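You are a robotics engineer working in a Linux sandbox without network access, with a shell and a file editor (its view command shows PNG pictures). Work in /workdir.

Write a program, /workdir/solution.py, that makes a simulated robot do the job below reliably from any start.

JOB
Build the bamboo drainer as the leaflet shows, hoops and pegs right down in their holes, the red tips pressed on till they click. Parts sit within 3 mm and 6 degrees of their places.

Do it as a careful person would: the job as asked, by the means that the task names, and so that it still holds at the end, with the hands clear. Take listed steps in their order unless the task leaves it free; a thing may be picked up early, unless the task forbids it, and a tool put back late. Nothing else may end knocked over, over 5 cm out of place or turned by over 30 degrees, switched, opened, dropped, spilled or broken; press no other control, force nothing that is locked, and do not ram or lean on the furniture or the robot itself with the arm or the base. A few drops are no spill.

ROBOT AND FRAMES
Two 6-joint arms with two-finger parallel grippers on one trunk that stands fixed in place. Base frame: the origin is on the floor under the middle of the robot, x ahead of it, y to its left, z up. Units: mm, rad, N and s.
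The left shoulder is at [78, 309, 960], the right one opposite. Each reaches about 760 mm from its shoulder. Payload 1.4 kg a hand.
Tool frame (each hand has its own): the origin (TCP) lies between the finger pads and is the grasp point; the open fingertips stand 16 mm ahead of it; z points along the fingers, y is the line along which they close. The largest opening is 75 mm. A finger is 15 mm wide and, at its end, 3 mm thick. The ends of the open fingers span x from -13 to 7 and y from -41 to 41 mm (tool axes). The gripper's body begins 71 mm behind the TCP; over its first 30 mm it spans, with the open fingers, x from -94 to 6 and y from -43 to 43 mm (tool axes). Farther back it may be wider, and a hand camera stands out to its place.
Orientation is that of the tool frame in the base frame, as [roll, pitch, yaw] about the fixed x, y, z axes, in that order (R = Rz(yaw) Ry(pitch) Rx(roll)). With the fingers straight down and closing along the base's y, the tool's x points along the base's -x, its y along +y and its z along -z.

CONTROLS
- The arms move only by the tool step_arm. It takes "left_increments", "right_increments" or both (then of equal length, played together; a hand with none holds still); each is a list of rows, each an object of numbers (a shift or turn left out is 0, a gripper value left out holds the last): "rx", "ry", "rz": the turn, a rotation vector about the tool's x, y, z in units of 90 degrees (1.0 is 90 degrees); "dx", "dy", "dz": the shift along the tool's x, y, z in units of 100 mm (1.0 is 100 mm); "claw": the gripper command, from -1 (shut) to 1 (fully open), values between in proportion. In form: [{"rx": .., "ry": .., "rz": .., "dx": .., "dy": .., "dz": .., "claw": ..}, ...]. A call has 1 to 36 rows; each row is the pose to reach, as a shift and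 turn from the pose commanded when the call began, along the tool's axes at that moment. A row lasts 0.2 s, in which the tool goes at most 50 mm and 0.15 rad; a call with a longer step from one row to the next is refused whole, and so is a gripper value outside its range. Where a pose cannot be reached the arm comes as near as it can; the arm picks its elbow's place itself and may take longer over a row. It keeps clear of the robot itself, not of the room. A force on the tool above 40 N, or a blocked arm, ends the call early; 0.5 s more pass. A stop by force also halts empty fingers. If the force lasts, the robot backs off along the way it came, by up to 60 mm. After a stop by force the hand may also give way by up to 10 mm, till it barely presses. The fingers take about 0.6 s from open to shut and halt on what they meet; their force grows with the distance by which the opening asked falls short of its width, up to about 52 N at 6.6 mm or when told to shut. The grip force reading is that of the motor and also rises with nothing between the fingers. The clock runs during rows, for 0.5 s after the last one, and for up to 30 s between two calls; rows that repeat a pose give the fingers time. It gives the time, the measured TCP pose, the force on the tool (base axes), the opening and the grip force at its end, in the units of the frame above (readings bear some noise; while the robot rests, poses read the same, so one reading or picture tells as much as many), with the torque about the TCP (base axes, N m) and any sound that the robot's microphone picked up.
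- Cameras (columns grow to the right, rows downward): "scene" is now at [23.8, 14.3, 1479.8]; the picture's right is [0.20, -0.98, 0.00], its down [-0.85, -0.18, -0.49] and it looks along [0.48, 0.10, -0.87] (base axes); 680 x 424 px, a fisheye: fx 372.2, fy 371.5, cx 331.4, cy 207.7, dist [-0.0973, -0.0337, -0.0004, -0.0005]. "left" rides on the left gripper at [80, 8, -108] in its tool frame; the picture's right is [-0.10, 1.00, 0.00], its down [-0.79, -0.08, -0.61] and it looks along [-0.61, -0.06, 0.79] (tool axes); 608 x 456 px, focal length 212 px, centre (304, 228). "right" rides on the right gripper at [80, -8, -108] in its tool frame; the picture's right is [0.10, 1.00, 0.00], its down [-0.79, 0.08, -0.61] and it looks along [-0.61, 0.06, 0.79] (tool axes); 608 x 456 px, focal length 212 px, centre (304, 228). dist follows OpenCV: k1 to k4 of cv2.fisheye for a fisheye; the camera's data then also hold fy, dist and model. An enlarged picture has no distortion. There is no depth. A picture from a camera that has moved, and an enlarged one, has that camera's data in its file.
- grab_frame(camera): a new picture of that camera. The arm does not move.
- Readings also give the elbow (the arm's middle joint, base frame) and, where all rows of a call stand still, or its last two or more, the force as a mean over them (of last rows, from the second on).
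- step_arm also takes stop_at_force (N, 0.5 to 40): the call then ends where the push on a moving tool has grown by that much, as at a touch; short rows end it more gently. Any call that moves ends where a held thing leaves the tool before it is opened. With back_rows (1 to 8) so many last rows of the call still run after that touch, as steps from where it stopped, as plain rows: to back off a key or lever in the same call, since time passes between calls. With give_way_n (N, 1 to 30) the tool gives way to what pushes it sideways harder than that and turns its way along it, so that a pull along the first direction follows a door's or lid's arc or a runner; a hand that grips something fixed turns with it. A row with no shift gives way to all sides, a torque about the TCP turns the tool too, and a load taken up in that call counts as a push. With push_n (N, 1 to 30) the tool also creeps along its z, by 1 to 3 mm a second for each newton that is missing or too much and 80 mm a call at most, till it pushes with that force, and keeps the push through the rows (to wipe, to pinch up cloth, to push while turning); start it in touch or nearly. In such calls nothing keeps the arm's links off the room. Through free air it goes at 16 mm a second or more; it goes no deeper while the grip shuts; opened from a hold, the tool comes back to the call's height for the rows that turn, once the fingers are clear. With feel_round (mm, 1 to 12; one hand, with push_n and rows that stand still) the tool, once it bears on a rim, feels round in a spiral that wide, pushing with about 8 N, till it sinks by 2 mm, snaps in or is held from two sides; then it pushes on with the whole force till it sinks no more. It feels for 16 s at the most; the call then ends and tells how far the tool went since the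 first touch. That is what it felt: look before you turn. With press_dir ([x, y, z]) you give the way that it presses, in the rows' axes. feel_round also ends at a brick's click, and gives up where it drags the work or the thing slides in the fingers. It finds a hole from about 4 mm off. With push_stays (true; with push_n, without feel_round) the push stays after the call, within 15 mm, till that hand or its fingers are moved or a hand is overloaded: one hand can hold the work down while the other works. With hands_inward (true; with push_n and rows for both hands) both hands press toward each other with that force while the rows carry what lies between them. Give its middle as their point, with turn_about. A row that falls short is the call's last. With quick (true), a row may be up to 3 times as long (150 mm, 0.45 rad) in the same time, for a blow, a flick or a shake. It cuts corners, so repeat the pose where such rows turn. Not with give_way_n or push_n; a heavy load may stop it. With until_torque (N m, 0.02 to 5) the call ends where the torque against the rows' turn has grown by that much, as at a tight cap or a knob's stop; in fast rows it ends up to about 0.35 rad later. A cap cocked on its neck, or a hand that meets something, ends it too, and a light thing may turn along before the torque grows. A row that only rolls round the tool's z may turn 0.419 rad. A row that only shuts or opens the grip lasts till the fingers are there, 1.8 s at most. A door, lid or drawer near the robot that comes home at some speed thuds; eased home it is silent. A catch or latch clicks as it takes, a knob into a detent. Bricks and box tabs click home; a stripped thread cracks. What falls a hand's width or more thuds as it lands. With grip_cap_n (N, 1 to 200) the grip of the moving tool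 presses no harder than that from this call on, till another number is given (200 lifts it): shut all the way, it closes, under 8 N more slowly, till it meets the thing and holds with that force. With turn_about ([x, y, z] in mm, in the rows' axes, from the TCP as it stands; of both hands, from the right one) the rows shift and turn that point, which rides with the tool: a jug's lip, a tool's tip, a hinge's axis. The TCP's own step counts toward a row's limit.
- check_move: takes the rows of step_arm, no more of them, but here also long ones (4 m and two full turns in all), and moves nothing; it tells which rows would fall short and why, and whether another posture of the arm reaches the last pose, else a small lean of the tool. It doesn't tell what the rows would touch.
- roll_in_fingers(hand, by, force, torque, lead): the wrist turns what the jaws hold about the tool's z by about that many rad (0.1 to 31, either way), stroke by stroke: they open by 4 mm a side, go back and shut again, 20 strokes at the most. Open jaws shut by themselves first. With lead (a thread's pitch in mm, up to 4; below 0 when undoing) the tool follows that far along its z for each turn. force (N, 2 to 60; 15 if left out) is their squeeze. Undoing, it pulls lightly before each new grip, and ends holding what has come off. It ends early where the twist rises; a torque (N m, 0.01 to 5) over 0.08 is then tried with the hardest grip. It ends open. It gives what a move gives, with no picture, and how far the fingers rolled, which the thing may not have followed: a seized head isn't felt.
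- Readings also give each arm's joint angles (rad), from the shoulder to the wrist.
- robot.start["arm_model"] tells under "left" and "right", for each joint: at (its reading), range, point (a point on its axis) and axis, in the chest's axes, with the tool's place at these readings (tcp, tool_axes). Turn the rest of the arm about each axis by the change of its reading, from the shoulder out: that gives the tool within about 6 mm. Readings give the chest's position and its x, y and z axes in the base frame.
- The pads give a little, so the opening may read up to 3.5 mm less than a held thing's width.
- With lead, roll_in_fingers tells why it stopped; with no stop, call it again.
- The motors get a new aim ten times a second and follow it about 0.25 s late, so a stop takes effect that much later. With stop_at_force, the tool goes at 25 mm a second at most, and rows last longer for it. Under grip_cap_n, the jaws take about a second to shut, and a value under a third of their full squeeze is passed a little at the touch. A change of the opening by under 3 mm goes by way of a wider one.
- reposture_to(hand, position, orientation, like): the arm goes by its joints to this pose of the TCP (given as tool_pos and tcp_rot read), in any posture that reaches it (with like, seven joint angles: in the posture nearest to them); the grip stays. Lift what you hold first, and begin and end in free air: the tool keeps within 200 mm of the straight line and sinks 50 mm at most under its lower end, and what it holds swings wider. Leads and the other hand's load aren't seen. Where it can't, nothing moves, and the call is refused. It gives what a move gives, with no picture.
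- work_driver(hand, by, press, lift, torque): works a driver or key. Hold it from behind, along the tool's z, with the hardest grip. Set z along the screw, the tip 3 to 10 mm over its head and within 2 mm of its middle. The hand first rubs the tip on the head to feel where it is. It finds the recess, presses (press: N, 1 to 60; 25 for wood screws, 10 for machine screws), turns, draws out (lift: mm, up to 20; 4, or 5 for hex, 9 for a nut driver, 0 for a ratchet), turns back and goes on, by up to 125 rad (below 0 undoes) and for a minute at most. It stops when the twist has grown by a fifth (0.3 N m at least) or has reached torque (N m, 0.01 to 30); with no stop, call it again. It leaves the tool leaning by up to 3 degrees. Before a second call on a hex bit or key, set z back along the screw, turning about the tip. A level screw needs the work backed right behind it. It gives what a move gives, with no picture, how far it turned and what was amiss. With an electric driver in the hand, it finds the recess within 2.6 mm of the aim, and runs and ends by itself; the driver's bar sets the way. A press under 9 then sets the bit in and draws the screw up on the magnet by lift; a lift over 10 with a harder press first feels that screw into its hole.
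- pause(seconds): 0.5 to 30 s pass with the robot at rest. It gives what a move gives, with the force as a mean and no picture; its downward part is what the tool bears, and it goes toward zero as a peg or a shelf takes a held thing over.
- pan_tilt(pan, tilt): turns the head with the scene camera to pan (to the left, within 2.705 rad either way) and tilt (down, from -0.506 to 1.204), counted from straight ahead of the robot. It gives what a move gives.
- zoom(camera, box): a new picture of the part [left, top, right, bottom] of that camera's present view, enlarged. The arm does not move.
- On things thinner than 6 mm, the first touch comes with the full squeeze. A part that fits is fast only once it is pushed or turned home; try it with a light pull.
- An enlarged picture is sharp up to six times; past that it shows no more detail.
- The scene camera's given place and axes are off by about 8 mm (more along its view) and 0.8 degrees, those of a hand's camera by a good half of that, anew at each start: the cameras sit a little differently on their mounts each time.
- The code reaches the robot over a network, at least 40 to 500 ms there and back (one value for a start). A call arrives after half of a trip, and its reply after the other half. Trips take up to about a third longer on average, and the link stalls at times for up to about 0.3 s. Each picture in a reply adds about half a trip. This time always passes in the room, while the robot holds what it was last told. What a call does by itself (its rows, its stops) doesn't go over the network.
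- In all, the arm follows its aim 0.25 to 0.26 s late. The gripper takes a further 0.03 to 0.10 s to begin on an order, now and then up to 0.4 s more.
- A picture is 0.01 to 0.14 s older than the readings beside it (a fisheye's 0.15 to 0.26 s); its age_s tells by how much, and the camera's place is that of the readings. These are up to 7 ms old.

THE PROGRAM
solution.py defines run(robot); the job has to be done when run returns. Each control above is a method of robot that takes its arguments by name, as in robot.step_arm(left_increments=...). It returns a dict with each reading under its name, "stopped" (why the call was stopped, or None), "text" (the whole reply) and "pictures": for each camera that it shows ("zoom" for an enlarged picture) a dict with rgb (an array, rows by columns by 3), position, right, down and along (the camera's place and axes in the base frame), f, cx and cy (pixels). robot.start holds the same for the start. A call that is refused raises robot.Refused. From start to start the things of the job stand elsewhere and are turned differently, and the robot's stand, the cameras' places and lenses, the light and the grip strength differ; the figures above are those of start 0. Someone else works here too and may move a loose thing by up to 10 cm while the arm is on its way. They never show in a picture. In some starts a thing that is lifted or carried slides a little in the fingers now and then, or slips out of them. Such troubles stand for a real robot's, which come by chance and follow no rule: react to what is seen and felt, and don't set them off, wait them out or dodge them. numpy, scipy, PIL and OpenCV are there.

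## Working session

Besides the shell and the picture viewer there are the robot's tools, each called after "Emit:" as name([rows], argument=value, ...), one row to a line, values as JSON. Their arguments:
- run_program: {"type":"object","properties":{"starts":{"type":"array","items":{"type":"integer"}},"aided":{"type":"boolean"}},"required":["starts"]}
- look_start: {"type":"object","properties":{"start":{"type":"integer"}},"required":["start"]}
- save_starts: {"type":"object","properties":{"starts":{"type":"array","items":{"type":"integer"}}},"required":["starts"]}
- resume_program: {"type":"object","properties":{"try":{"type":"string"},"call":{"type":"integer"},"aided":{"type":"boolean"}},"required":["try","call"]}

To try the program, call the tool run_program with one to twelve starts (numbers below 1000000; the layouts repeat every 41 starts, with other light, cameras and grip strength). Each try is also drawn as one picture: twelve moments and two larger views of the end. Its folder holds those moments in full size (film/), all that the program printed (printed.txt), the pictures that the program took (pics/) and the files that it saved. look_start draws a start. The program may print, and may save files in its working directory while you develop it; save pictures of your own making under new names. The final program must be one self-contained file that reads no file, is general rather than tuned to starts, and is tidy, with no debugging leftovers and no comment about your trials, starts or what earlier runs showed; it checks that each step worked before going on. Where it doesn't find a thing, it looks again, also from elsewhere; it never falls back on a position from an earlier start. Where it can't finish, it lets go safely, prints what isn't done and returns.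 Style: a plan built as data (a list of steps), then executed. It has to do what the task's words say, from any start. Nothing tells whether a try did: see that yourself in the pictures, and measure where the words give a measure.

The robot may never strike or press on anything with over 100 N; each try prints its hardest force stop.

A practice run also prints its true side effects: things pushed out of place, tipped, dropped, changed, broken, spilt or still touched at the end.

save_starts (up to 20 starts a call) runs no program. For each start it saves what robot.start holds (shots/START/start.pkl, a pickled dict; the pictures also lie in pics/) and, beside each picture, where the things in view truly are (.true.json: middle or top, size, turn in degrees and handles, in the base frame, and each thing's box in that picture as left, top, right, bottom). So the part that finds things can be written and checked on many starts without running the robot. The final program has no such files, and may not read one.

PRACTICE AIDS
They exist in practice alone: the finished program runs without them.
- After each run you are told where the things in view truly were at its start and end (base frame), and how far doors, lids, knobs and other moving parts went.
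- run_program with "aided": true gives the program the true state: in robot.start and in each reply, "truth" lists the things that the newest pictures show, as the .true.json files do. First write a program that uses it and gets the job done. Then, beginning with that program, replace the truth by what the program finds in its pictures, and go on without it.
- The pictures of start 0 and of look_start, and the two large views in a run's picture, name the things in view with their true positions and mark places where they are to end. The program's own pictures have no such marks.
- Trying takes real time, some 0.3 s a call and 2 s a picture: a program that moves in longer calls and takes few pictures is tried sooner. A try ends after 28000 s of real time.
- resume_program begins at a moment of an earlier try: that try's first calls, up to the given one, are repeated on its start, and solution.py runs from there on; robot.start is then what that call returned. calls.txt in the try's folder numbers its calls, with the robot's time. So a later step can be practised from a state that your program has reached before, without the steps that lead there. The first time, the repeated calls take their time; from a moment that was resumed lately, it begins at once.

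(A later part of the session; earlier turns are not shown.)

```bash
cd /workdir/dev; cat survey.py
```

```text
# ---------------------------------------------------------------- finding things

class Trouble(Exception):
    """A step did not go as it should."""


# A colour's range of (r - g) / (r + g) and of (g - b) / (g + b).
TINTS = {'red': ((0.27, 1.0), (-0.3, 0.4)), 'grey': ((-0.1, 0.1), (-0.12, 0.13)),
         'bamboo': ((0.07, 0.33), (0.2, 0.6))}
TABLE_GUESS = 220.0    # about how far the table lies under the shoulders
HEAD_POSES = ((0.0, 0.8), (0.25, 0.9), (-0.25, 0.9))    # pan and tilt
SHARP_ENOUGH = 1150.0  # focal length (px)
ASTRAY = 10.0          # so far beside or under its seat a part has missed it
SEARCH_AREAS, SEARCH_REACH = ((470, 330), (470, -330), (470, 0)), 240.0    # ahead of the chest and to its left


def around(points, margin):
    """The points, each shifted by the margin along every axis, both ways."""
    return (np.asarray(points, float)[:, None] + margin * np.vstack([np.eye(3), -np.eye(3)])).reshape(-1, 3)


def base_from_holes(view, level):
    """The pose of the bare base, lying about level at about that height, from the pattern of its holes."""
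    spots = dark_spots(view)
    on_board = view.on_level(spots[:, :2], level)
    area = spots[:, 2] * (np.linalg.norm(on_board - view.T[:3, 3], axis=1) / view.f) ** 2
    keep = (area > 6) & (area < 130)
    if keep.sum() < 8:
        return None
    pixels, seen, pattern = spots[keep, :2], on_board[keep] @ [1, 1j, 0], HOLES @ [1, 1j, 0]
    guesses = []
    for a, b in ((0, 7), (1, 6), (6, 11), (7, 9), (8, 11), (9, 10)):
        turn = (seen[:, None] - seen) / (pattern[a] - pattern[b])
        for i, j in np.argwhere(np.abs(np.abs(turn) - 1) < 0.25):
            middle = seen[i] - turn[i, j] * pattern[a]
            miss = np.abs((middle + turn[i, j] * pattern)[:, None] - seen)
            guesses.append((np.minimum(miss.min(1), 14).sum(), miss.argmin(1), miss.min(1) < 12,
                            upright([middle.real, middle.imag, level], np.angle(turn[i, j]))))
    for _, nearest, found, T in sorted(guesses, key=lambda guess: guess[0])[:6]:
        for tolerance in (6.0, 3.0, 1.5, 1.0):
            if found.sum() < 5:
                break
            nudge = least_squares(lambda x: (view.project(carry(nudged(T, x), HOLES[found]))
                                             - pixels[nearest[found]]).ravel(), np.zeros(6), loss='soft_l1').x
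            T = nudged(T, nudge)
            miss = np.linalg.norm(view.project(carry(T, HOLES))[:, None] - pixels, axis=2)
            nearest, found = miss.argmin(1), miss.min(1) < tolerance
        if found.sum() >= 9 and T[2, 2] > 0.95:
            return T
    return None


def tint_masks(view):
    light, red, yellow = cv2.split(view.tones)
    green = light + (yellow - red) / 3
    shares = np.dstack([red / (2 * green + red + 6), yellow / (2 * green - yellow + 6)])
    return {name: cv2.dilate(cv2.inRange(shares, *zip(*ranges)), np.ones((5, 5), np.uint8)) > 0
            for name, ranges in TINTS.items()}


def edge_maps(view, count=12):
    """For each of so many directions, how clearly an edge lies across it at or beside each pixel."""
    across, down = (cv2.Sobel(view.tones, cv2.CV_32F, *order) / 8 for order in ((1, 0), (0, 1)))
    whole, faint = (across ** 2 + down ** 2).sum(2), 1.5 * FAINT_EDGE * (view.tones[..., 0] + 12)
    parts = [((np.cos(angle) * across + np.sin(angle) * down) ** 2).sum(2) for angle in np.arange(count) * np.pi / count]
    return np.array([cv2.dilate(((part / (whole + 1e-6)) ** 6 * part / (part + faint ** 2)).astype(np.float32),
                                np.ones((3, 3), np.uint8)) for part in parts])


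def likely_poses(view, solids, probes, spots, attitudes, known):
    """For each set of attitudes, the few poses, each one of them at one of the spots, at which the picture best
    shows the solids' outline and the probes' colours, apart from the known bodies.  Gives each with its rating."""
    free = ~view.covered(known)
    tints, edges = {name: mask & free for name, mask in tint_masks(view).items()}, edge_maps(view) * free

    def looked_up(points):
        return tuple(np.moveaxis(np.clip(view.project(points), 0, view.size - 1).astype(int), -1, 0)[::-1])

    def rated(T, many):
        near, misses, middle = spots, np.zeros(len(spots)), spots.mean(0)
        for tint, point in probes:
            misses += ~tints[tint][looked_up(carry(T, point) + near)]
            near, misses = near[misses <= len(probes) / 4], misses[misses <= len(probes) / 4]
        points, _, normals, _ = view.outline(Body(solids, shifted(T, middle)), apart=5.0)
        slant = np.round(np.arctan2(normals[:, 1], normals[:, 0]) * len(edges) / np.pi).astype(int) % len(edges)
        for count, kept in ((24, 300), (120, 30)):
            some = np.linspace(0, len(points) - 1, min(len(points), count)).astype(int)
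            rating = edges[(slant[some], *looked_up(points[some] - middle + near[:, None]))].sum(1) / max(len(some), 1)
            best = np.argsort(-rating)[:kept * many]
            near, rating = near[best], rating[best]
        return [(value, spot, T) for value, spot in zip(rating, near)]

    def few_best(poses):
        guesses, chosen = [guess for T in poses for guess in rated(T, 1 + 10 // len(poses))], []
        for value, spot, T in sorted(guesses, key=lambda guess: -guess[0]):
            if len(chosen) < 4 and all(np.linalg.norm(spot - other) > 12 or T[:3, 2] @ U[:3, 2] < 0
                                       for _, other, U in chosen):
                chosen.append((value, spot, T))
        return [(value, shifted(T, spot)) for value, spot, T in chosen]

    return [few_best(poses) for poses in attitudes]


# A pose in the frame of the board that holds the part there, or in the bench's if it is loose.
Place = namedtuple('Place', 'pose holder')


class Thing:
    """Something on the table.  Its pose is given in its holder's frame, if it has a holder."""

    def __init__(self, kind, pose=None, holder=None):
        self.kind, self.pose, self.holder, self.contents = kind, pose, None, []
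        self.last_spots, self.niches = [], []    # if it is lost: where it was, and where it may have dropped in
        self.is_fitted = self.may_lie = False
        self.put(pose, holder)
        for part, *spot in kind.slots:
            Thing(part, upright(spot), self)

    def put(self, pose, holder=None):
        if self.holder:
            self.holder.contents.remove(self)
        self.pose, self.holder = pose, holder
        if holder:
            holder.contents.append(self)

    @property
    def T(self):
        return self.holder.T @ self.pose if self.holder else self.pose

    @property
    def place(self):
        return Place(self.pose, self.holder)

    @property
    def middle(self):
        return carry(self.T, self.kind.height / 2 * UP)

    def parts_at(self, pose, kind=None):
        """Those of its contents, or of one kind among them, that stand in line with the pose."""
        return [part for part in self.contents
                if kind in (None, part.kind) and np.linalg.norm((part.pose - pose)[:2, 3]) < ASTRAY]

    def attitudes(self):
        """For each way in which it may rest on the level, its poses turned all round, 5 mm apart at its ends."""
        found = []
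        for rest in [np.eye(4)] + list(self.kind.tumbles) * self.may_lie:
            radius = np.linalg.norm(Body(self.whole(), rest).balls()[:, :2], axis=1).max()
            turns = self.kind.turns if abs(rest[2, 2]) > 0.999 else 1
            step = 1.0 if turns == ROUND else 5.0 / max(radius, 20.0)
            found.append(upright([0, 0, 0], np.arange(0, 2 * np.pi / turns, step)) @ rest)
        return found

    def whole(self):
        """Its solids and those of its contents."""
        return self.kind.solids + [solid for part in self.contents for solid in placed(part.kind.solids, part.pose)]

    def probes(self):
        return [(self.kind.tint, point) for point in self.kind.probes] + [
            (part.kind.tint, carry(part.pose, point)) for part in self.contents for point in part.kind.probes]


class Bench:
    """The things on the table as the scene camera sees them.  It keeps still and fixes the frame of all poses."""

    def __init__(self, robot):
        self.robot, self.chest = robot, np.array(robot.start['chest position'])
        for pan, tilt in HEAD_POSES:
            robot.pan_tilt(pan=pan, tilt=tilt)
            robot.pause(seconds=0.5)
            self.lens = robot.grab_frame(camera='scene')['pictures']['scene']
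            self.camera, self.views = told_pose(self.lens), []
            self.base = Thing(BASE, self.find_bare_base())
            if self.base.pose is not None:
                break
        else:
            raise Trouble('the base is nowhere to be seen')
        self.table = self.base.T[2, 3] - BOARD_THICKNESS
        self.boards = [self.base] + [Thing(kind) for kind in PACKINGS]
        self.parts = [part for board in self.boards for part in board.contents] + [Thing(kind) for kind in LOOSE_PARTS]
        self.lifted = None

    @property
    def things(self):
        """What stands on its own."""
        return self.boards + [part for part in self.parts if not part.holder and part is not self.lifted]

    def view(self, points, margin):
        """An enlarged picture of the points; one taken since the last review serves if it is about as sharp."""
        lens, points = self.lens, around(points, margin)
        for view in self.views:
            pixels = view.project(points)
            if view.inside(pixels, -10).all() and (view.f > SHARP_ENOUGH or np.ptp(pixels, axis=0).max() > 400):
                return view
        seen = carry(inv(self.camera), points)
        K = np.array([[lens['f'], 0, lens['cx']], [0, lens['fy'], lens['cy']], [0, 0, 1]])
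        pixels = cv2.fisheye.distortPoints((seen[:, :2] / seen[:, 2:])[None], K, np.array(lens['dist'], float))[0]
        size = lens['rgb'].shape[1::-1]
        self.views.append(View(enlarged(self.robot, 'scene', pixels, size, (size[0], size[0])), self.camera))
        return self.views[-1]

    def find_bare_base(self):
        """The base's pose, or None.  Its level top corrects the camera's tilt."""
        level = self.chest[2] - TABLE_GUESS + BOARD_THICKNESS
        for ahead, aside in ((450, 0), (450, 250), (450, -250), (650, 0), (300, 0)):
            T = base_from_holes(self.view([[self.chest[0] + ahead, self.chest[1] + aside, level]], 290), level)
            self.views = []
            T = T if T is None else base_from_holes(self.view(carry(T, HOLES), 25), T[2, 3])
            self.views = []
            if T is not None:
                eye = frame(None, self.camera[:3, 3])
                levelling = nudged(eye, np.r_[0, 0, 0, np.cross(T[:3, 2], UP)]) @ inv(eye)
                self.camera, T = levelling @ self.camera, levelling @ T
                return upright(T[:3, 3], yaw_of(T))
        return None

    def bodies(self, but=()):
        """What is known to stand on the table, piece by piece."""
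        return [Body(piece.kind.solids, piece.T) for thing in self.things if thing.pose is not None
                for piece in [thing] + thing.contents if piece not in but]

    def sighting(self, thing, T, eye):
        """The pose near T at which the eye sees the thing, or None; and how much of the picture speaks for it."""
        body, is_level = Body(thing.whole(), T), abs(T[2, 2]) > 0.999
        likely = doubt((2.5, 2.5, 0.3), (0.05, 0.05, 2.0)) if is_level else doubt((2.5, 2.5, 1.0), 4.0)
        view = eye.view(body.balls()[:, :3], 15.0)
        fit = align(view, body, self.bodies([thing] + thing.contents) + eye.in_the_way(), own_axes(T, likely),
                    thing.kind.height / 2 * UP, tries=30 if is_level else 100)
        if fit.support < (0.7 if thing.kind.height else 0.55):
            return None, 0.0
        T = nudged(T, gap(T, fit.T) * [1, 1, 1, 0, 0, 1]) if is_level else fit.T
        return T, (fit.support - 0.5) * fit.count / view.f

    @staticmethod
    def in_the_way():
        return []

    def ground(self, points):
        """The height of what lies under the points: the table, the base or a packing."""
        heights = np.full(len(points), self.table)
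        for board in self.boards:
            if board.pose is not None:
                over = np.abs(carry(inv(board.T), points)[:, :2]) < board.kind.solids[0].corners[-1, :2]
                heights[over.all(1)] = board.T[2, 3]
        return heights

    def search(self, thing, middles, reach, eye):
        """The pose at which the eye sees the thing within reach of these points, or None."""
        kind, solids, line = thing.kind, thing.whole(), np.arange(-reach, reach, 2.5)
        known, guesses = self.bodies([thing] + thing.contents) + eye.in_the_way(), []
        for x, y in middles:
            view = eye.view([[x, y, self.table], [x, y, self.table + 80]], reach + 70)
            spots = np.stack(np.meshgrid(x + line, y + line, self.table), -1).reshape(-1, 3)
            spots[:, 2] = self.ground(spots) if kind.height else self.table - solids[0].corners[0, 2]
            guesses.append(likely_poses(view, solids, thing.probes(), spots, thing.attitudes(), known))
        sightings = [self.sighting(thing, T, eye) for rivals in zip(*guesses)
                     for _, T in sorted(sum(rivals, []), key=lambda guess: -guess[0])[:4]]
        return max(sightings, key=lambda sighting: sighting[1], default=[None])[0]

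    def find(self, thing):
        for pose, holder in thing.niches:
            is_open = holder.pose is not None and not holder.parts_at(pose, thing.kind)
            if is_open and self.sighting(thing, holder.T @ pose, self)[0] is not None:
                return thing.put(pose, holder)
        for middles, reach in ((thing.last_spots, 130.0), (self.chest[:2] + SEARCH_AREAS, SEARCH_REACH)):
            if thing.pose is None:
                thing.put(self.search(thing, middles, reach, self))
        if thing.pose is None and thing.last_spots and not thing.may_lie:
            thing.may_lie = True
            self.find(thing)

    def review(self):
        """Brings all poses up to date.  What is seen nowhere has the pose None."""
        self.views, things = [], [thing for thing in self.things if thing.probes()]
        for thing in things:
            if thing.pose is not None:
                thing.last_spots, thing.niches = [thing.middle[:2]], []
                thing.put(self.sighting(thing, thing.pose, self)[0])
        for thing in things:
            if thing.pose is None:
                self.find(thing)
        if self.base.pose is None:
            raise Trouble('the base is nowhere to be seen')

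    def lift(self, part):
        self.lifted, part.is_fitted = part, False
        part.put(None)

    def lose(self, part, spot, niches):
        """Takes in that the part has got away at that spot, perhaps into one of the niches."""
        self.lifted, part.last_spots, part.niches, part.may_lie = None, [spot[:2]], niches, True
        part.put(None)

    def site(self, arm, part, place):
        """The site for taking the part from that place, or for putting it there."""
        kind, (pose, holder) = part.kind, place
        T = holder.T @ pose if holder else pose
        pegs = holder.parts_at(pose) if holder and kind is TIP else []
        obstacles = [Body([RING], self.base.T)] + self.bodies(self.boards + pegs + [part])
        floor = self.ground(Body(kind.solids, T).balls()[:, :3]).max()
        return Site(arm.model, kind, T, kind.travel if holder else 0.0, obstacles, floor)

    def stopovers(self, part):
        """Places in which the part could be left for a while: empty slots, and clear spots on the boards."""
        kind, others = part.kind, np.vstack([body.balls() for body in self.bodies(self.boards + [part])]
                                            + [Body([RING], self.base.T).balls()])
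        boards = [board for board in self.boards if board.pose is not None]
        slots = [Place(upright(spot), board) for board in boards for owner, *spot in board.kind.slots
                 if owner.feet == kind.feet and owner.width == kind.width and not board.parts_at(upright(spot))]
        rests = [np.eye(4)] * (kind in LOOSE_PARTS) + [
            upright([0, 0, 0], yaw) @ kind.tumbles[0] for yaw in np.radians(np.arange(0, 360, 45))]
        grid = np.stack(np.meshgrid(*[np.linspace(-1, 1, 9)] * 2, 0.0), -1).reshape(-1, 3)
        places = slots
        for rest in rests:
            for board in sorted(boards, key=lambda board: np.linalg.norm(board.T[:3, 3] - part.middle)):
                poses = shifted(rest, carry(board.T, grid * board.kind.solids[0].corners[-1]))
                room = clearance(kind.solids, poses, others, 80.0)
                points = carry(inv(board.T) @ poses, Body(kind.solids, np.eye(4)).balls()[:, :3])
                edge = (board.kind.solids[0].corners[-1] - np.abs(points))[..., :2].min((1, 2))
                merit = np.minimum(room, 3 * edge)
                places += [Place(poses[merit.argmax()], None)] * int(merit.max() > 25)
        return places

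    def ceiling(self):
        """A height that is clear of everything on the table."""
        return highest(self.bodies()) + HEADROOM
```

```bash
cd /workdir/dev; cat arm.py calib.py
```

```text
# ---------------------------------------------------------------- one arm

# Per joint: about how far (rad) it lags its aim through friction, and how stiff it is (N mm / rad).
FRICTION = np.radians([0.13, 0.7, 0.3, 0.27, 0.27, 0.22])
STIFFNESS = np.array([80e3, 80e3, 80e3, 10e3, 10e3, 10e3])
SLACK = 2.5 * FRICTION    # no joint that is held back is driven harder than by so much more lag
# The usual errors of the told kinematics: joint zeros, joint gains, the root's pose and the camera's.
ERROR_SIZES = np.r_[[0.035] * 6, [0.01] * 6, 8.0, 8.0, 8.0, 0.006, 0.006, 0.02, [3.0] * 3, [0.01] * 3]
FIX_NOISE = np.array([0.8, 0.8, 0.8, 0.003, 0.003, 0.003])
HAND_PICTURE = (608, 456)


def read_pose(reply, side):
    return frame(Rotation.from_euler('xyz', reply[side + '_tcp_rot']).as_matrix(), reply[side + '_tool_pos'])


class Model:
    """Where an arm's camera and fingers truly are at the joint angles that it reads."""

    def __init__(self, start, side):
        self.told = Chain(start['arm_model'][side], np.array(start['chest position']))
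        self.root = self.told.root
        self.told_mount = inv(read_pose(start, side)) @ told_pose(start['pictures'][side])
        self.mount = self.told_mount
        self.shell = PALM + [camera_housing(self.mount)]
        self.fixes = []
        self.assume(np.zeros(len(ERROR_SIZES)))

    def assume(self, errors):
        self.errors = errors
        self.zeros, self.gains, root, mount = np.split(errors * ERROR_SIZES, 4)
        self.footing = nudged(frame(None, self.root), root) @ frame(None, -self.root)
        self.wrist_mount = nudged(self.mount, mount)

    def camera(self, q):
        return self.footing @ self.told.forward(q * (1 + self.gains) + self.zeros) @ self.wrist_mount

    def forward(self, q):
        return self.camera(q) @ inv(self.mount)

    def inverse(self, T):
        true = self.told.inverse(inv(self.footing) @ T @ self.mount @ inv(self.wrist_mount))
        return (true - self.zeros) / (1 + self.gains)

    def margin(self, q):
        return np.minimum(self.told.margin(q), self.told.margin(q * (1 + self.gains) + self.zeros) + 0.03)

    def jacobian(self, q, point):
        """How the tool's point moves and turns with each joint."""
        T = self.forward(q + np.vstack([np.zeros(6), 1e-4 * np.eye(6)])) @ frame(None, point)
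        return np.array([gap(T[0], moved) for moved in T[1:]]).T / 1e-4

    def learn(self, q, camera):
        """Takes in that the camera was seen to be at this pose at these angles."""
        self.fixes.append((q, camera))
        angles = np.array([fix[0] for fix in self.fixes])

        def misfit(errors):
            self.assume(errors)
            misses = [gap(T, fix[1]) / FIX_NOISE for T, fix in zip(self.camera(angles), self.fixes)]
            return np.r_[np.ravel(misses), errors]

        self.assume(least_squares(misfit, self.errors, loss='soft_l1', f_scale=2.0).x)


class Arm:
    """Moves one arm by its joints' aims, making up for their friction and softness."""

    def __init__(self, robot, side):
        self.robot, self.side, self.model = robot, side, Model(robot.start, side)
        self.sounds = []
        self.read(robot.start)
        self.aim, self.heading, self.sag = self.q, np.zeros(6), np.zeros(6)
        self.rest = np.array([0.8 if side == 'left' else -0.8, -0.25, -0.15, -0.2, 0.0, 0.0])

    def read(self, reply):
        self.reply, self.opening = reply, reply[self.side + '_opening']
        self.q = self.model.told.inverse(read_pose(reply, self.side))
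        self.sounds += [str(reply['heard'])] if reply.get('heard') else []

    @property
    def tool(self):
        return self.model.forward(self.q)

    @property
    def strain(self):
        """How far the joints lag their aims, apart from friction.  In free air that is their sag."""
        return self.aim - self.q - self.heading * FRICTION

    def drive(self, aims, opening=None, **options):
        """Sends the motors to these aims, one a row."""
        told = self.model.told
        aims = np.clip(aims, told.low + 0.003, told.high - 0.003)
        for first in range(0, len(aims), 36):
            some, rows = aims[first:first + 36], []
            for D in inv(told.forward(self.aim)) @ told.forward(some):
                step = np.r_[D[:3, 3] / 100, rotvec(D[:3, :3]) / (np.pi / 2)]
                rows.append(dict(zip(('dx', 'dy', 'dz', 'rx', 'ry', 'rz'), step.tolist())))
                if opening is not None:
                    rows[-1]['claw'] = float(2 * opening / FULL_OPENING - 1)
            try:
                self.read(self.robot.step_arm(**{self.side + '_increments': rows}, **options))
            except self.robot.Refused as refusal:
                raise Trouble(f'a move of the {self.side} arm was refused: {refusal}') from refusal
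            self.aim = some[-1]
            if self.reply['stopped']:
                self.aim, self.heading = self.q, np.zeros(6)
                raise Trouble(self.reply['stopped'].split(';')[0])

    def paced(self, way, pace):
        """Joint angles along the way, easing in and out, at most pace (mm) apart at the tool."""
        way = np.vstack([a + np.outer(np.arange(6) / 6, b - a) for a, b in zip(way, way[1:])] + [way[-1]])
        T = self.model.told.forward(way)
        steps = np.array([gap(a, b) for a, b in zip(T, T[1:])])
        done = np.r_[0, np.cumsum(np.maximum(np.linalg.norm(steps[:, :3], axis=1),
                                             np.linalg.norm(steps[:, 3:], axis=1) * 350) + 1e-9)]
        t = np.linspace(0, 1, 2 + int(1.5 * done[-1] / pace))[1:]
        return np.array([np.interp(t * t * (3 - 2 * t) * done[-1], done, angles) for angles in way.T]).T

    def follow(self, way, pace=30.0, opening=None, boost=0.0):
        """Goes through these joint angles."""
        strain = np.clip(self.strain, self.sag - SLACK, self.sag + SLACK)
        last, aims = self.q, []
        for q in self.paced(np.vstack([self.q, way]), pace):
            self.heading = np.clip(self.heading + (q - last) / 3e-4, -1, 1)
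            aims.append(q + strain + self.heading * FRICTION * (1 + boost))
            last = q
        self.drive(self.paced(np.array([self.aim, aims[0]]), 40.0)[:-1].tolist() + aims + aims[-1:], opening)

    def reach(self, poses):
        q = self.model.inverse(poses)
        if self.model.margin(q).min() < 0:
            raise Trouble(f'the {self.side} arm does not reach that far')
        return q

    def go(self, poses, pace=20.0):
        """Takes the tool through these poses, to one in free air."""
        if len(poses):
            self.follow(self.reach(poses), pace)
            self.sag = self.strain

    def settle(self, goal, point, tolerance, tries=5):
        """Creeps till the tool's point is where goal has it, by the wrist and elbow where they can do it."""
        asked, before = np.zeros(6), self.q
        for _ in range(tries):
            miss = gap(self.tool @ frame(None, point), goal @ frame(None, point)) / tolerance
            if np.abs(miss).max() < 1:
                return True
            J = self.model.jacobian(self.q, point) / tolerance[:, None]
            for joints in ([3, 4, 5], [2, 3, 4, 5], [1, 2, 3, 4, 5], [0, 2, 3, 4, 5], [0, 1, 2, 3, 4, 5]):
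                part, change = J[:, joints], np.zeros(6)
                change[joints] = np.linalg.solve(part.T @ part + 400 * np.eye(len(joints)), part.T @ miss)
                if np.abs(miss - J @ change).max() < 0.7:
                    break
            change[np.abs(J * change).max(0) < 0.15] = 0
            stuck = (asked * change > 0) & ((self.q - before) * asked < 0.35 * asked ** 2)
            asked, before = change, self.q
            self.follow(self.q + 0.8 * change, 8.0, boost=0.25 * stuck)
        return False

    def spiral(self, goal, point, radius):
        """Goes down to the goal while the tool's point circles out to that radius and back, feeling for a way in."""
        t = np.linspace(0, 1, 73)[1:, None]
        turn = 12 * np.pi * t
        circles = radius * np.minimum(t / 0.85, (1 - t) / 0.15) * np.c_[np.cos(turn), np.sin(turn), 0 * t]
        way = self.q + np.minimum(7 * t, 0.7 + 0.3 * t) * (self.reach(goal) - self.q)
        way[:, 2:5] += circles @ np.linalg.pinv(self.model.jacobian(self.q, point)[:3, 2:5], 0.1).T
        self.follow(way, 3.0)

    def bear(self, q, lag, point, force):
        """Aims at these angles and so far beyond that the tool's point presses down with that force."""
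        aim = q + lag - force * self.model.jacobian(q, point)[2] / STIFFNESS
        self.drive(self.paced(np.array([self.aim, aim]), 12.0))

    def travel(self, goal, ceiling, load=(), opening=None):
        """Goes to these joint angles, keeping the hand and its load above the ceiling on the way."""
        way = self.q + np.outer(np.linspace(0, 1, 13)[1:], goal - self.q)
        solids = self.model.shell + fingers(FULL_OPENING) + list(load)
        for _ in range(25):
            way[:-1, 1] -= 0.02 * (lowest(solids, self.model.forward(way[:-1])) < ceiling)
        self.follow(way, 36.0, opening)
        self.sag = self.strain

    def rise(self, ceiling, load=()):
        """Goes straight up till the hand and its load are above the ceiling."""
        rise = ceiling - lowest(self.model.shell + fingers(self.opening) + list(load), self.tool)
        if rise > 0:
            way = column(self.model, self.tool, self.tool[:3, 3], rise + 5.0)
            self.go(way[:max(1, np.argmin(np.r_[self.model.margin(self.model.inverse(way)) >= 0, False]))], 12.0)

    def park(self, ceiling, load=()):
        self.rise(ceiling, load)
        self.travel(self.rest, ceiling, load)

    def set_opening(self, opening, **options):
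        self.drive([self.aim] * 4, opening, **options)

    def view(self, points, margin):
        """An enlarged picture of the points from the hand's camera."""
        seen = around(carry(inv(self.model.camera(self.q)), points), margin)
        pixels = seen[:, :2] / np.maximum(seen[:, 2:], 20.0) / HAND_VIEW * HAND_PICTURE / 2 + np.divide(HAND_PICTURE, 2)
        return View(enlarged(self.robot, self.side, pixels, HAND_PICTURE, HAND_PICTURE), self.model.camera(self.q))

    def in_the_way(self):
        """The fingers, as they hide or shade things before the hand's camera."""
        return [Body(fingers(self.opening - np.clip(self.opening - 8.0, -0.8, 4.0), self.opening + 1.0), self.tool)]


# ---------------------------------------------------------------- getting to know an arm

FIXES = 8
CHANCE = np.random.default_rng(0)
FINGER_OUTLINE = np.array([(6.5, 45.3, -10.0), (6.5, 40.7, 15.5), (6.5, 39.8, 16.6), (6.5, 37.6, 15.2),
                           (-3.7, 37.5, 15.2), (-16.5, 37.5, 1.5), (-24.0, 37.5, -10.0)])    # of an open finger
FINGERTIPS = FINGER_OUTLINE[2] * [[1, 1, 1], [1, -1, 1]]


def lookouts(model, base, ceiling, count):
    """Joint angles, far apart, at which the hand keeps well above the table and sees the base's holes."""
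    toward = np.arctan2(*(base[:3, 3] - model.root)[1::-1])
    q = CHANCE.uniform([toward - 0.7, -0.2, -0.9, -1.5, -0.7, -1.0], [toward + 0.9, 1.0, 0.6, -0.15, 0.7, 1.0],
                       (20000, 6))
    q[:, 0] = toward + (q[:, 0] - toward) * np.sign(model.root[1])
    tools, holes = model.forward(q), carry(base, HOLES)
    seen = carry(inv(tools @ model.mount), holes)
    height = carry(tools, model.mount[:3, 3])[:, 2] - base[2, 3]
    good = ((np.abs(seen[..., :2]) < 0.8 * HAND_VIEW * seen[..., 2:]).all((1, 2))
            & (np.linalg.norm(seen, axis=2).max(1) < np.minimum(520, 2.1 * height))
            & (tools[:, 0, 3] > model.root[0] + 190) & (tools[:, 0, 3] < base[0, 3] + 60))
    hand = model.shell[:-2] + fingers(FULL_OPENING)
    q = np.array([angles for angles, T in zip(q[good][:400], tools[good])
                  if lowest(hand + model.shell[-1:], T) > ceiling
                  and hidden([Body(hand, T)], carry(T, model.mount[:3, 3]), holes).sum() <= 1]).reshape(-1, 6)
    chosen = list(q[np.argsort(np.linalg.norm(q - q.mean(0), axis=1))[:1]])
    while 0 < len(chosen) < count:
        chosen.append(q[np.linalg.norm(q[:, None] - chosen, axis=2).min(1).argmax()])
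    return chosen


def mount_from_fingers(views, mount):
    """The camera's pose in the tool frame, from like pictures of the open fingers before different things; or None."""
    lines = [line for outline in (FINGER_OUTLINE, FINGER_OUTLINE * [1, -1, 1]) for line in zip(outline, outline[1:])]
    blend = {'rgb': np.mean([view.rgb for view in views], 0), 'f': views[0].f,
             **dict(zip(('cx', 'cy'), views[0].centre))}
    fit = align(View(blend, mount), Body([Block(PALM[0].corners, lines)], np.eye(4)), [],
                own_axes(inv(mount), doubt((4.0, 4.0, 8.0), 0.5)), mount[:3, 3], tries=600)
    return inv(fit.T) @ mount if fit.support > 0.85 else None


def calibrate(arm, bench):
    """Looks at the bare base from several postures to learn where the camera and the fingers truly are."""
    arm.model = model = Model(arm.robot.start, arm.side)
    base, ceiling, finger_views, mount = bench.base.T, bench.ceiling() + 40.0, [], None
    for q in lookouts(model, base, ceiling, 2 * FIXES):
        arm.travel(q, ceiling, opening=FULL_OPENING)
        arm.drive([arm.aim])
        view = arm.view(carry(base, HOLES), 25.0 + 45.0 / (1 + len(model.fixes)))
        seen = base_from_holes(view, base[2, 3])
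        if seen is not None:
            model.learn(arm.q, base @ inv(seen) @ view.T)
        if mount is None:
            finger_views.append(arm.view(carry(arm.tool, FINGERTIPS), 22.0))
            mount = mount_from_fingers(finger_views, model.told_mount) if len(finger_views) >= 4 else None
        if mount is not None:
            model.mount, model.shell = mount, PALM + [camera_housing(mount)]
            if len(model.fixes) >= FIXES:
                break
    arm.park(ceiling)
    bench.review()
    if mount is None or len(model.fixes) < FIXES:
        raise Trouble(f'the {arm.side} hand could not make out the base or its own fingers')
    if np.abs(carry(bench.base.T, HOLES) - carry(base, HOLES)).max() > 5.0:
        raise Trouble('the base has been moved')
```

```bash
cd /workdir/dev; cat vision.py; cat synth.py; cat dbg.py; tail -30 ../runs/028_start46/trace.txt
```

```text
# ---------------------------------------------------------------- pictures

FAINT_EDGE = 0.015     # change of brightness per pixel, as a share, that counts as half an edge
EDGE_SAMPLES = 40      # how many edge points count as independent
MOST_ZOOM = 5.5


class View:
    """An enlarged picture and the pose of the camera that took it."""

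    def __init__(self, picture, T):
        self.rgb, self.T = picture['rgb'], T
        self.f, self.centre = picture['f'], np.array([picture['cx'], picture['cy']])
        self.size = np.array(self.rgb.shape[1::-1])
        r, g, b = cv2.split(cv2.GaussianBlur(self.rgb.astype(np.float32), (0, 0), 0.7))
        self.tones = np.dstack([(r + g + b) / 3, r - g, g - b])

    def project(self, points, T=None):
        c = carry(inv(self.T if T is None else T), points)
        return c[..., :2] / np.maximum(c[..., 2:], 1e-3) * self.f + self.centre

    def on_level(self, pixels, z):
        """Where the pixels' rays meet the level z."""
        rays = np.c_[(pixels - self.centre) / self.f, np.ones(len(pixels))] @ self.T[:3, :3].T
        return self.T[:3, 3] + rays * (z - self.T[2, 3]) / np.minimum(rays[:, 2:], -1e-6)

    def inside(self, pixels, border=0):
        return ((pixels > border) & (pixels < self.size - border)).all(-1)

    def outline(self, body, others=(), apart=7.0):
        """The body's edge points that show in the picture: points, pixels, picture normals, swelling."""
        eye = self.T[:3, 3]
        points, tangents, swelling = body.edges(eye, apart * np.linalg.norm(body.T[:3, 3] - eye) / self.f)
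        pixels = self.project(points)
        keep = self.inside(pixels, 5) & (np.abs((unit(points - eye) * tangents).sum(1)) < 0.985)
        keep[keep] = ~hidden([body, *others], eye, points[keep])
        points, pixels = points[keep], pixels[keep]
        along = unit(self.project(points + 0.05 * tangents[keep]) - pixels)
        return points, pixels, along[:, ::-1] * [1, -1], swelling[keep]

    def covered(self, bodies):
        """A mask of the pixels that the bodies' rods take up."""
        mask = np.zeros(self.rgb.shape[:2], np.uint8)
        for body in bodies:
            for solid in body.solids:
                pixels = self.project(Body([solid], body.T).edges(self.T[:3, 3], 3.0)[0])
                if solid.reach < 100 and len(pixels):
                    cv2.fillConvexPoly(mask, cv2.convexHull(pixels.astype(np.int32)), 1)
        return cv2.dilate(mask, np.ones((5, 5), np.uint8)) > 0

    def crossings(self, pixels, normals, reach):
        """The edges that cross each normal within reach: offsets (px) and weights, n by k."""
        offsets = np.arange(-reach - 3, reach + 4, dtype=np.float32)
        line = pixels[:, None] + offsets[:, None] * normals[:, None] - 0.5
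        tones = 0.0
        for aside in (-3.0, -1.5, 0.0, 1.5, 3.0):
            spot = (line + aside * normals[:, None, ::-1] * [1, -1]).astype(np.float32)
            tones = tones + cv2.remap(self.tones, spot, None, cv2.INTER_LINEAR, borderMode=cv2.BORDER_REPLICATE) / 5
        slope = np.linalg.norm(tones[:, 2:] - tones[:, :-2], axis=2) / 2
        before, here, after = slope[:, :-2], slope[:, 1:-1], slope[:, 2:]
        peak = (here > before) & (here >= after)
        weight = peak * here ** 2 / (here ** 2 + (FAINT_EDGE * (tones[:, 2:-2, 0] + 12.0)) ** 2)
        place = offsets[2:-2] + 0.5 * (after - before) / np.maximum(2 * here - before - after, 1e-9) * peak
        best = np.argsort(-weight, axis=1)[:, :2 + reach // 4]
        return np.take_along_axis(place, best, 1), np.take_along_axis(weight, best, 1)

    def leverage(self, points, normals, pivot):
        """How far each edge point moves along its normal (px) for a nudge about the pivot."""
        c = carry(inv(self.T), points)
        pull = np.c_[normals, -(normals * c[:, :2]).sum(1) / c[:, 2]] * self.f / c[:, 2:] @ self.T[:3, :3].T
        return np.c_[pull, np.cross(points - pivot, pull)]


def told_pose(picture):
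    u, _, v = np.linalg.svd(np.array([picture['right'], picture['down'], picture['along']]).T)
    return frame(u @ v, picture['position'])


def enlarged(robot, camera, pixels, whole, shape):
    """A picture of the part of the camera's view that holds the pixels; shape is its size at no zoom."""
    whole, shape = np.array(whole, float), np.array(shape, float)
    low, high = np.clip(pixels.min(0), 0, whole), np.clip(pixels.max(0), 0, whole)
    size = shape * np.clip(((high - low) / shape).max(), 1 / MOST_ZOOM, (whole / shape).min())
    corner = np.clip((low + high - size) / 2, 0, whole - size)
    return robot.zoom(camera=camera, box=[int(round(v)) for v in (*corner, *(corner + size))])['pictures']['zoom']


def doubt(shift, turn):
    """The likely nudges of a pose, as columns: so many mm along and degrees about its axes."""
    return np.diag(np.r_[np.broadcast_to(shift, 3), np.radians(np.broadcast_to(turn, 3))])


def own_axes(T, likely):
    """Likely nudges that are given in the outer axes, in those of T."""
    return np.kron(np.eye(2), T[:3, :3].T) @ likely


def joined(*doubts):
    u, s, _ = np.linalg.svd(np.hstack(doubts))
    return u * s


Fit = namedtuple('Fit', 'T support count spread')


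def align(view, body, others, likely, pivot=(0, 0, 0), tries=150, swell=0.08):
    """The pose near the body's at which its edges lie best on those in the picture.

    likely: the likely nudges about the pivot, both in the body's frame; others may hide it; its rods may
    look thicker or thinner by swell.  Gives the pose, the share of edge points that lie on an edge, their
    number, and the nudges that are still likely."""
    axes = np.kron(np.eye(2), body.T[:3, :3])
    centre = frame(None, carry(body.T, pivot))
    state, chance = np.zeros(7), np.random.default_rng(0)

    def posed():
        return nudged(centre, axes @ likely @ state[:6]) @ inv(centre) @ body.T

    for play, count in ((1e3, tries), (3.0, tries // 2), (1e-3, 0), (1e-3, 0)):
        points, pixels, normals, swelling = view.outline(body.at(posed()), others)
        if len(points) < 8:
            return Fit(body.T, 0.0, len(points), likely)
        J = view.leverage(points, normals, carry(posed(), pivot))
        J = np.c_[J @ axes @ likely, swell * (J[:, :3] * swelling).sum(1)]
        scatter = np.linalg.cholesky(np.linalg.inv(J.T @ J / (len(J) * play ** 2) + np.eye(7)))
        typical = np.percentile(np.linalg.norm(J @ scatter, axis=1), 80)
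        offsets, weights = view.crossings(pixels + state[6] * J[:, 6:] * normals, normals,
                                          int(np.clip(3 * typical + 4, 4, 70)))
        steps = np.vstack([np.zeros(7), 1.2 * chance.normal(size=(count, 7)) @ scatter.T])
        worth = min(1.0, EDGE_SAMPLES / len(J))
        for width in np.geomspace(max(typical / 3, 1.5), 1.2, 8):
            merit = weights * np.exp(-0.5 * ((offsets - (steps @ J.T)[..., None]) / width) ** 2)
            targets, merit = offsets[np.arange(len(J)), merit.argmax(2)], merit.max(2)
            rating = worth * merit.sum(1) - 0.25 * ((state + steps) ** 2).sum(1)
            firmness = 2 * worth * merit / width ** 2
            H = (firmness[:, None] * J.T) @ J + np.eye(7)
            steps = np.linalg.solve(H, ((firmness * targets) @ J - state)[..., None])[..., 0]
            best = np.argsort(-rating)[:max(1, int(len(steps) * 0.7))]
            steps = steps[best]
        state = state + steps[0]
    spread = likely @ np.linalg.cholesky(np.linalg.inv(H[best[0]])[:6, :6])
    return Fit(posed(), merit[best[0]].mean(), len(J), spread)


def dark_spots(view):
    """The middles and areas (px) of small dark spots on bright wood."""
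    red = view.rgb[:, :, 0].astype(np.float32)
    ground = cv2.morphologyEx(red, cv2.MORPH_CLOSE, np.ones((51, 51), np.uint8))
    count, labels, stats, _ = cv2.connectedComponentsWithStats((red < 0.6 * ground).astype(np.uint8))
    spots = []
    for i, (x, y, w, h, area) in enumerate(stats):
        if area < 8 or max(w, h) > 50 or min(x, y) < 5 or x + w > view.size[0] - 5 or y + h > view.size[1] - 5:
            continue
        patch = np.s_[y - 5:y + h + 5, x - 5:x + w + 5]
        away = cv2.distanceTransform((labels[patch] != i).astype(np.uint8), cv2.DIST_L2, 3)
        wood = view.rgb[patch][(away > 2.5) & (away <= 5)].astype(float)
        r, g, b = np.median(wood, 0)
        if r > 1.15 * b and g > 0.55 * r and wood[:, 0].std() < 0.1 * r and red[patch][away == 0].min() < 0.7 * r:
            share = np.clip((1 - red[patch] / r) * 2 - 0.3, 0, 1) * (away <= 2.5)
            rows, columns = np.indices(share.shape)
            spots.append([(columns * share).sum() / share.sum() + x - 4.5,
                          (rows * share).sum() / share.sum() + y - 4.5, share.sum()])
    return np.array(spots).reshape(-1, 3)
# planner feasibility on synthetic layouts, through choose()
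import sys; sys.path.insert(0,'/workdir/dev')
from lib import *; import lib, pickle, json, time, itertools
from feas import truth
class A:
    def __init__(s,st,h): s.side=h; s.model=Model(st,h); s.sounds=[]
def packing(kind,P,rng):
    best=None
    pts=[(k,T[:2,3]) for k,T,_ in P if any(k is s[0] for s in kind.slots)]
    for yaw in np.radians(np.arange(0,360,1.0)):
        for s in kind.slots:
            if s[0] is pts[0][0]:
                R=rot_about('z',yaw)[:2,:2]; c=pts[0][1]-R@s[1:3]
                e=sum(min(np.linalg.norm(c+R@t[1:3]-p) for t in kind.slots if t[0] is k) for k,p in pts)+(0 if np.sin(yaw)<0 else 5)
                if best is None or e<best[0]: best=e,upright([*c,760],yaw)
    return best[1]
def bench_for(s,variant,rng,moved):
    base,P=truth(s); b=Bench.__new__(Bench); b.chest=np.array([0,0,960.]); b.table=740; b.lifted=None
    d=np.r_[rng.uniform(-25,25,2),0]; yaw=yaw_of(base); yaw=[yaw,yaw+np.pi,-yaw,np.pi-yaw][variant]+rng.uniform(-.15,.15)
    b.base=Thing(BASE,upright(base[:3,3]+d,yaw)); b.boards=[b.base]+[Thing(k,shifted(packing(k,P,rng),d)) for k in PACKINGS]
    loose=[Thing(k,shifted(T,d)) for k,T,_ in P if k in LOOSE_PARTS]
    if not any(t.kind is DIVIDER for t in loose): loose.append(Thing(DIVIDER,b.boards[1].T@upright([45,75,0],rng.uniform(0,6))))
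    for x,y in ((35,-97),(-35,-97),(35,-45),(-35,-45)):
        T=b.boards[2].T@upright([x,y,0])
        if sum(t.kind is TIP for t in loose)<4 and all(np.linalg.norm(t.T[:2,3]-T[:2,3])>30 for t in loose): loose.append(Thing(TIP,T))
    b.parts=[p for bd in b.boards for p in bd.contents]+loose
    if moved:
      for t in loose:
        for _ in range(30):
            a=rng.uniform(0,6.3); T=shifted(t.T,rng.uniform(40,100)*np.array([np.cos(a),np.sin(a),0])); g=b.ground(Body(t.kind.solids,T).balls()[:,:3])
            others=np.vstack([x.balls() for x in b.bodies(b.boards+[t])])
            if rng.random()<0.6: break
            if g.min()==g.max()==760 and clearance(t.kind.solids,T[None],others,50.0)[0]>moved: t.put(T); break
    return b
def play(b,arms):
    out=[]
    for step in make_plan(b.base.T,arms):
        goal=Place(frame(None,step.spot),b.base)
        for _ in range(3):
            try: h,place=choose(b,arms,step.kind,goal)
            except Trouble as t: out.append('FAIL %s'%step.kind.name); part=next(p for p in b.parts if p.kind is step.kind and p.holder is not b.base); part.put(*goal); break
            h.part.put(*place)
            if place is goal:
                if h.arm.side!=('left','right')[step.number>5]: out.append('other arm '+step.kind.name)
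                break
            out.append('stopover '+step.kind.name)
    return out
if __name__=='__main__':
    moved=float(sys.argv[1])
    for s in map(int,sys.argv[2:]):
        st=pickle.load(open(f'/workdir/shots/{s}/start.pkl','rb')); arms=[A(st,h) for h in ('left','right')]
        for v in range(4):
            t0=time.time(); b=bench_for(s,v,np.random.default_rng(s*4+v),moved); o=play(b,arms)
            print(s,v,b.base.T[:2,3].round(),round(np.degrees(yaw_of(b.base.T))),o,'%.0fs'%(time.time()-t0),flush=True)


# ---------------------------------------------------------------- dev tracing
import traceback as _tb
_R = None; _T = []; _Q = [0]
def _say(*a): _T.append('%3d ' % len(_R.log) + ' '.join(str(x) for x in a))
def _f(v, n=1): return '[' + ' '.join('%.*f' % (n, x) for x in np.ravel(v)) + ']'
def _g(g): return _f(g[:3]) + _f(np.degrees(g[3:]))
_view_init = View.__init__
def _vi(self, picture, T): _view_init(self, picture, T); self.n = picture.get('n')
View.__init__ = _vi
_align = align
def align(view, body, others, likely, pivot=(0, 0, 0), tries=150, swell=0.08):
    f = _align(view, body, others, likely, pivot, tries, swell)
    if not _Q[0]: _R.note('fit', view.n, view.outline(body.at(f.T), others)[1].astype(np.float32), f.support, f.T, body.T, view.T)
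    if _Q[0]: return f
    if tries > 100 and _H[0] is not None: _R.note('ctx', view.n, _H[0].kind.name, _H[0].arm.tool, _H[0].arm.opening, likely, pivot)
    if tries > 100:
        P = frame(None, pivot)
        _say('   fit pic', view.n, 'solids', len(body.solids), 'sup %.2f n %d' % (f.support, f.count), 'moved', _g(gap(body.T @ P, f.T @ P)))
    return f
def _wrap(cls, name, after=None, before=None):
    f = getattr(cls, name)
    def g(self, *a, **k):
        if before: before(self, *a, **k)
        r = f(self, *a, **k)
        if after: after(self, r, *a, **k)
        return r
    setattr(cls, name, g)
_H = [None, None]
_fit0 = Track.fit
def _fit(t, view, others, drift, carrier=np.eye(4)):
    _Q[0] = _H[0] is not None and t is _H[0].held and drift is not HELD_FAST
    try: return _fit0(t, view, others, drift, carrier)
    finally: _Q[0] = 0
Track.fit = _fit
def _acc(t, fit, carrier=np.eye(4)):
    g = gap(carrier @ t.T @ frame(None, t.pivot), fit.T @ frame(None, t.pivot))
    if _H[0] is not None and t is _H[0].held and np.linalg.norm(g[:3]) > 2.5: _say('  SLID', _g(g), 'sup %.2f' % fit.support)
_wrap(Track, 'accept', before=_acc)
_wrap(Bench, 'search', after=lambda b, r, t, m, reach, eye: _R and len(_R.log) > 75 and _say(' SEARCH', t.kind.name, reach, type(eye).__name__, r is not None and _f(carry(r, t.kind.height / 2 * UP), 0) + _f(r[:3, 2])))
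def _slack(a, *x, **k):
    over = np.abs(a.strain - a.sag) > SLACK
    if over.any(): _say('  slack', np.flatnonzero(over), _f((a.strain - a.sag) / FRICTION))
_wrap(Arm, 'follow', before=_slack)
def _off():
    h, seat = _H
    return _g(h.offset(seat)) if h is not None and h.held is not None and seat is not None else ''
def _lean(T): return '%.0f' % np.degrees(np.arccos(min(1, -T[2, 2])))
def _take(h): _H[:] = h, None; _say('TAKE', h.kind.name, _f(h.part.middle, 0), 'lean', _lean(h.grasp), h.arm.side, '' if stands(h.part.T) else 'TUMBLED ' + _f(h.part.T[:3, 2]))
_wrap(Handler, 'take', before=_take)
_wrap(Handler, 'deliver', before=lambda h, p: (_H.__setitem__(1, None), _say('FIT', _f(p.pose[:3, 3]), p.holder and p.holder.kind.name, _f(p.pose[:3, 2]))))
def _enter(h, seat, aside): _H[:] = h, seat; _say(' enter lean', _lean(h.arm.tool), _off())
_wrap(Handler, 'enter', before=_enter, after=lambda h, r, *a: _say('  corr', _f(r), 'bias', _f(h.bias)))
def _truth(h):
    t = next((r['truth'] for _, _, r in _R.log[::-1] if 'truth' in r), None)
    if not t or h.held is None: return ''
    me = carry(h.arm.tool @ h.held.T, h.kind.height / 2 * UP); key = h.kind.name.split()[-1]
    mine = [x for x in t if x['name'].split()[-1] == key]
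    if not mine: return ''
    x = min(mine, key=lambda x: np.linalg.norm(x['centre'] - me))
    b = _R.start['truth']; b = next((y for y in b if y['name'] == 'drainer base'), None)
    if b is None: return ''
    c = np.array(b['centre']) + [0, 0, 7]; seen = h.as_seen(h.bench.base.T)
    T = seen @ inv(frame(h.bench.base.T[:3, :3], c))
    return 'ERR ' + _f(me - carry(T, x['centre'])) + ' tilt true %s mine %.0f' % (x['tilt'], np.degrees(np.arccos(min(1, (h.arm.tool @ h.held.T)[2, 2]))))
_wrap(Handler, 'look', after=lambda h, r, *a, **k: h.held is not None and _say('  look', _off(), _truth(h)))
_wrap(Arm, 'settle', after=lambda a, r, goal, point, *x, **k: _say('  settle', r, _g(gap(goal @ frame(None, point), a.tool @ frame(None, point)))))
_wrap(Arm, 'go', after=lambda a, r, *x, **k: _off() and _say('  go', _off(), 'F', _f(a.reply[a.side + '_force'], 0)))
_wrap(Arm, 'spiral', after=lambda a, r, *x, **k: _say('  wriggle', _off(), 'F', _f(a.reply[a.side + '_force'], 0)))
_wrap(Arm, 'bear', after=lambda a, r, q, lag, p, force: _say('  bear', force, _off(), 'F', _f(a.reply[a.side + '_force'], 0)))
_wrap(Arm, 'set_opening', after=lambda a, r, *x, **k: _say('  opening', a.opening, 'grip', a.reply[a.side + '_grasp_force']))
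_wrap(Handler, 'seen_in_place', after=lambda h, r, view, seat: _say(' SEEN', h.kind.name, None if r is None else _g(gap(seat, r))))
_wrap(Handler, 'put_back', before=lambda h: _say(' PUT BACK'))
def _tr(self, *a): Exception.__init__(self, *a); _R and _say(' retreat Trouble:', *a)
Trouble.__init__ = _tr
def _read(a, r, reply):
    t = [l for l in reply['text'].split('\n') if l and not l.startswith(('left', 'right', 'time', 'chest', 'head', 'stops so far'))]
    if _R and len(_R.log) > 1 and (t or reply.get('stopped')): _say('  !!', t, reply.get('stopped'))
_wrap(Arm, 'read', after=_read)
work = run
def run(robot):
    global _R
    _R = Rec(robot)
    try:
        work(_R)
    except Exception:
        _say(_tb.format_exc()[-1500:]); print(_T[-1].strip().split('\n')[-1])
    finally:
        _R.save(); open('trace.txt', 'w').write('\n'.join(_T) + '\n')
_wrap(Handler, 'set_upright', before=lambda h, t: _say(' UPRIGHT'))
_wrap(Handler, 'sees_whole', after=lambda h, r: _say(' WHOLE', r))
739    fit pic 204 solids 4 sup 0.92 n 72 moved [-0.0 -0.7 0.0][-0.1 -0.1 -0.0]
741    fit pic 205 solids 4 sup 0.04 n 104 moved [0.2 -1.8 -1.0][-0.0 0.0 -0.0]
741  retreat Trouble: the hand does not see the red tip where it was
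744  SEARCH red tip 130.0 Arm [334 -322 759][0.0 0.0 1.0]
749 1849, in run
    insist(carry_out, bench, arms, step)
    ~~~~~~^^^^^^^^^^^^^^^^^^^^^^^^^^^^^^
  File "solution.py", line 1756, in insist
    return action(*arguments)
  File "solution.py", line 1833, in carry_out
    move(bench, *choose(bench, arms, step.kind, goal))
                 ~~~~~~^^^^^^^^^^^^^^^^^^^^^^^^^^^^^^
  File "solution.py", line 1795, in choose
    handler = group and handler_for(bench, arms, group, goal)
                        ~~~~~~~~~~~^^^^^^^^^^^^^^^^^^^^^^^^^^
  File "solution.py", line 1778, in handler_for
    found = cheapest_grasp([bench.site(arm, part, part.place) for part in parts], bench.site(arm, parts[0], place))
  File "solution.py", line 767, in cheapest_grasp
    cost[waiting[0]] += sites[waiting[0][0]].room_cost(tools[waiting[0]], waiting[0][0] == 0)
                        ~~~~~~~~~~~~~~~~~~~~~~~~~~~~~~^^^^^^^^^^^^^^^^^^^^^^^^^^^^^^^^^^^^^^^
  File "solution.py", line 734, in room_cost
    room = min(clearance(shell + shut, loaded, self.balls).min(), clearance(shell + wide, empty, self.balls).min(),
               ~~~~~~~~~^^^^^^^^^^^^^^^^^^^^^^^^^^^^^^^^^^
  File "solution.py", line 325, in clearance
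    return best.min(1)
           ~~~~~~~~^^^
    return umr_minimum(a, axis, None, out, keepdims, initial, where)
ValueError: zero-size array to reduction operation minimum which has no identity
```

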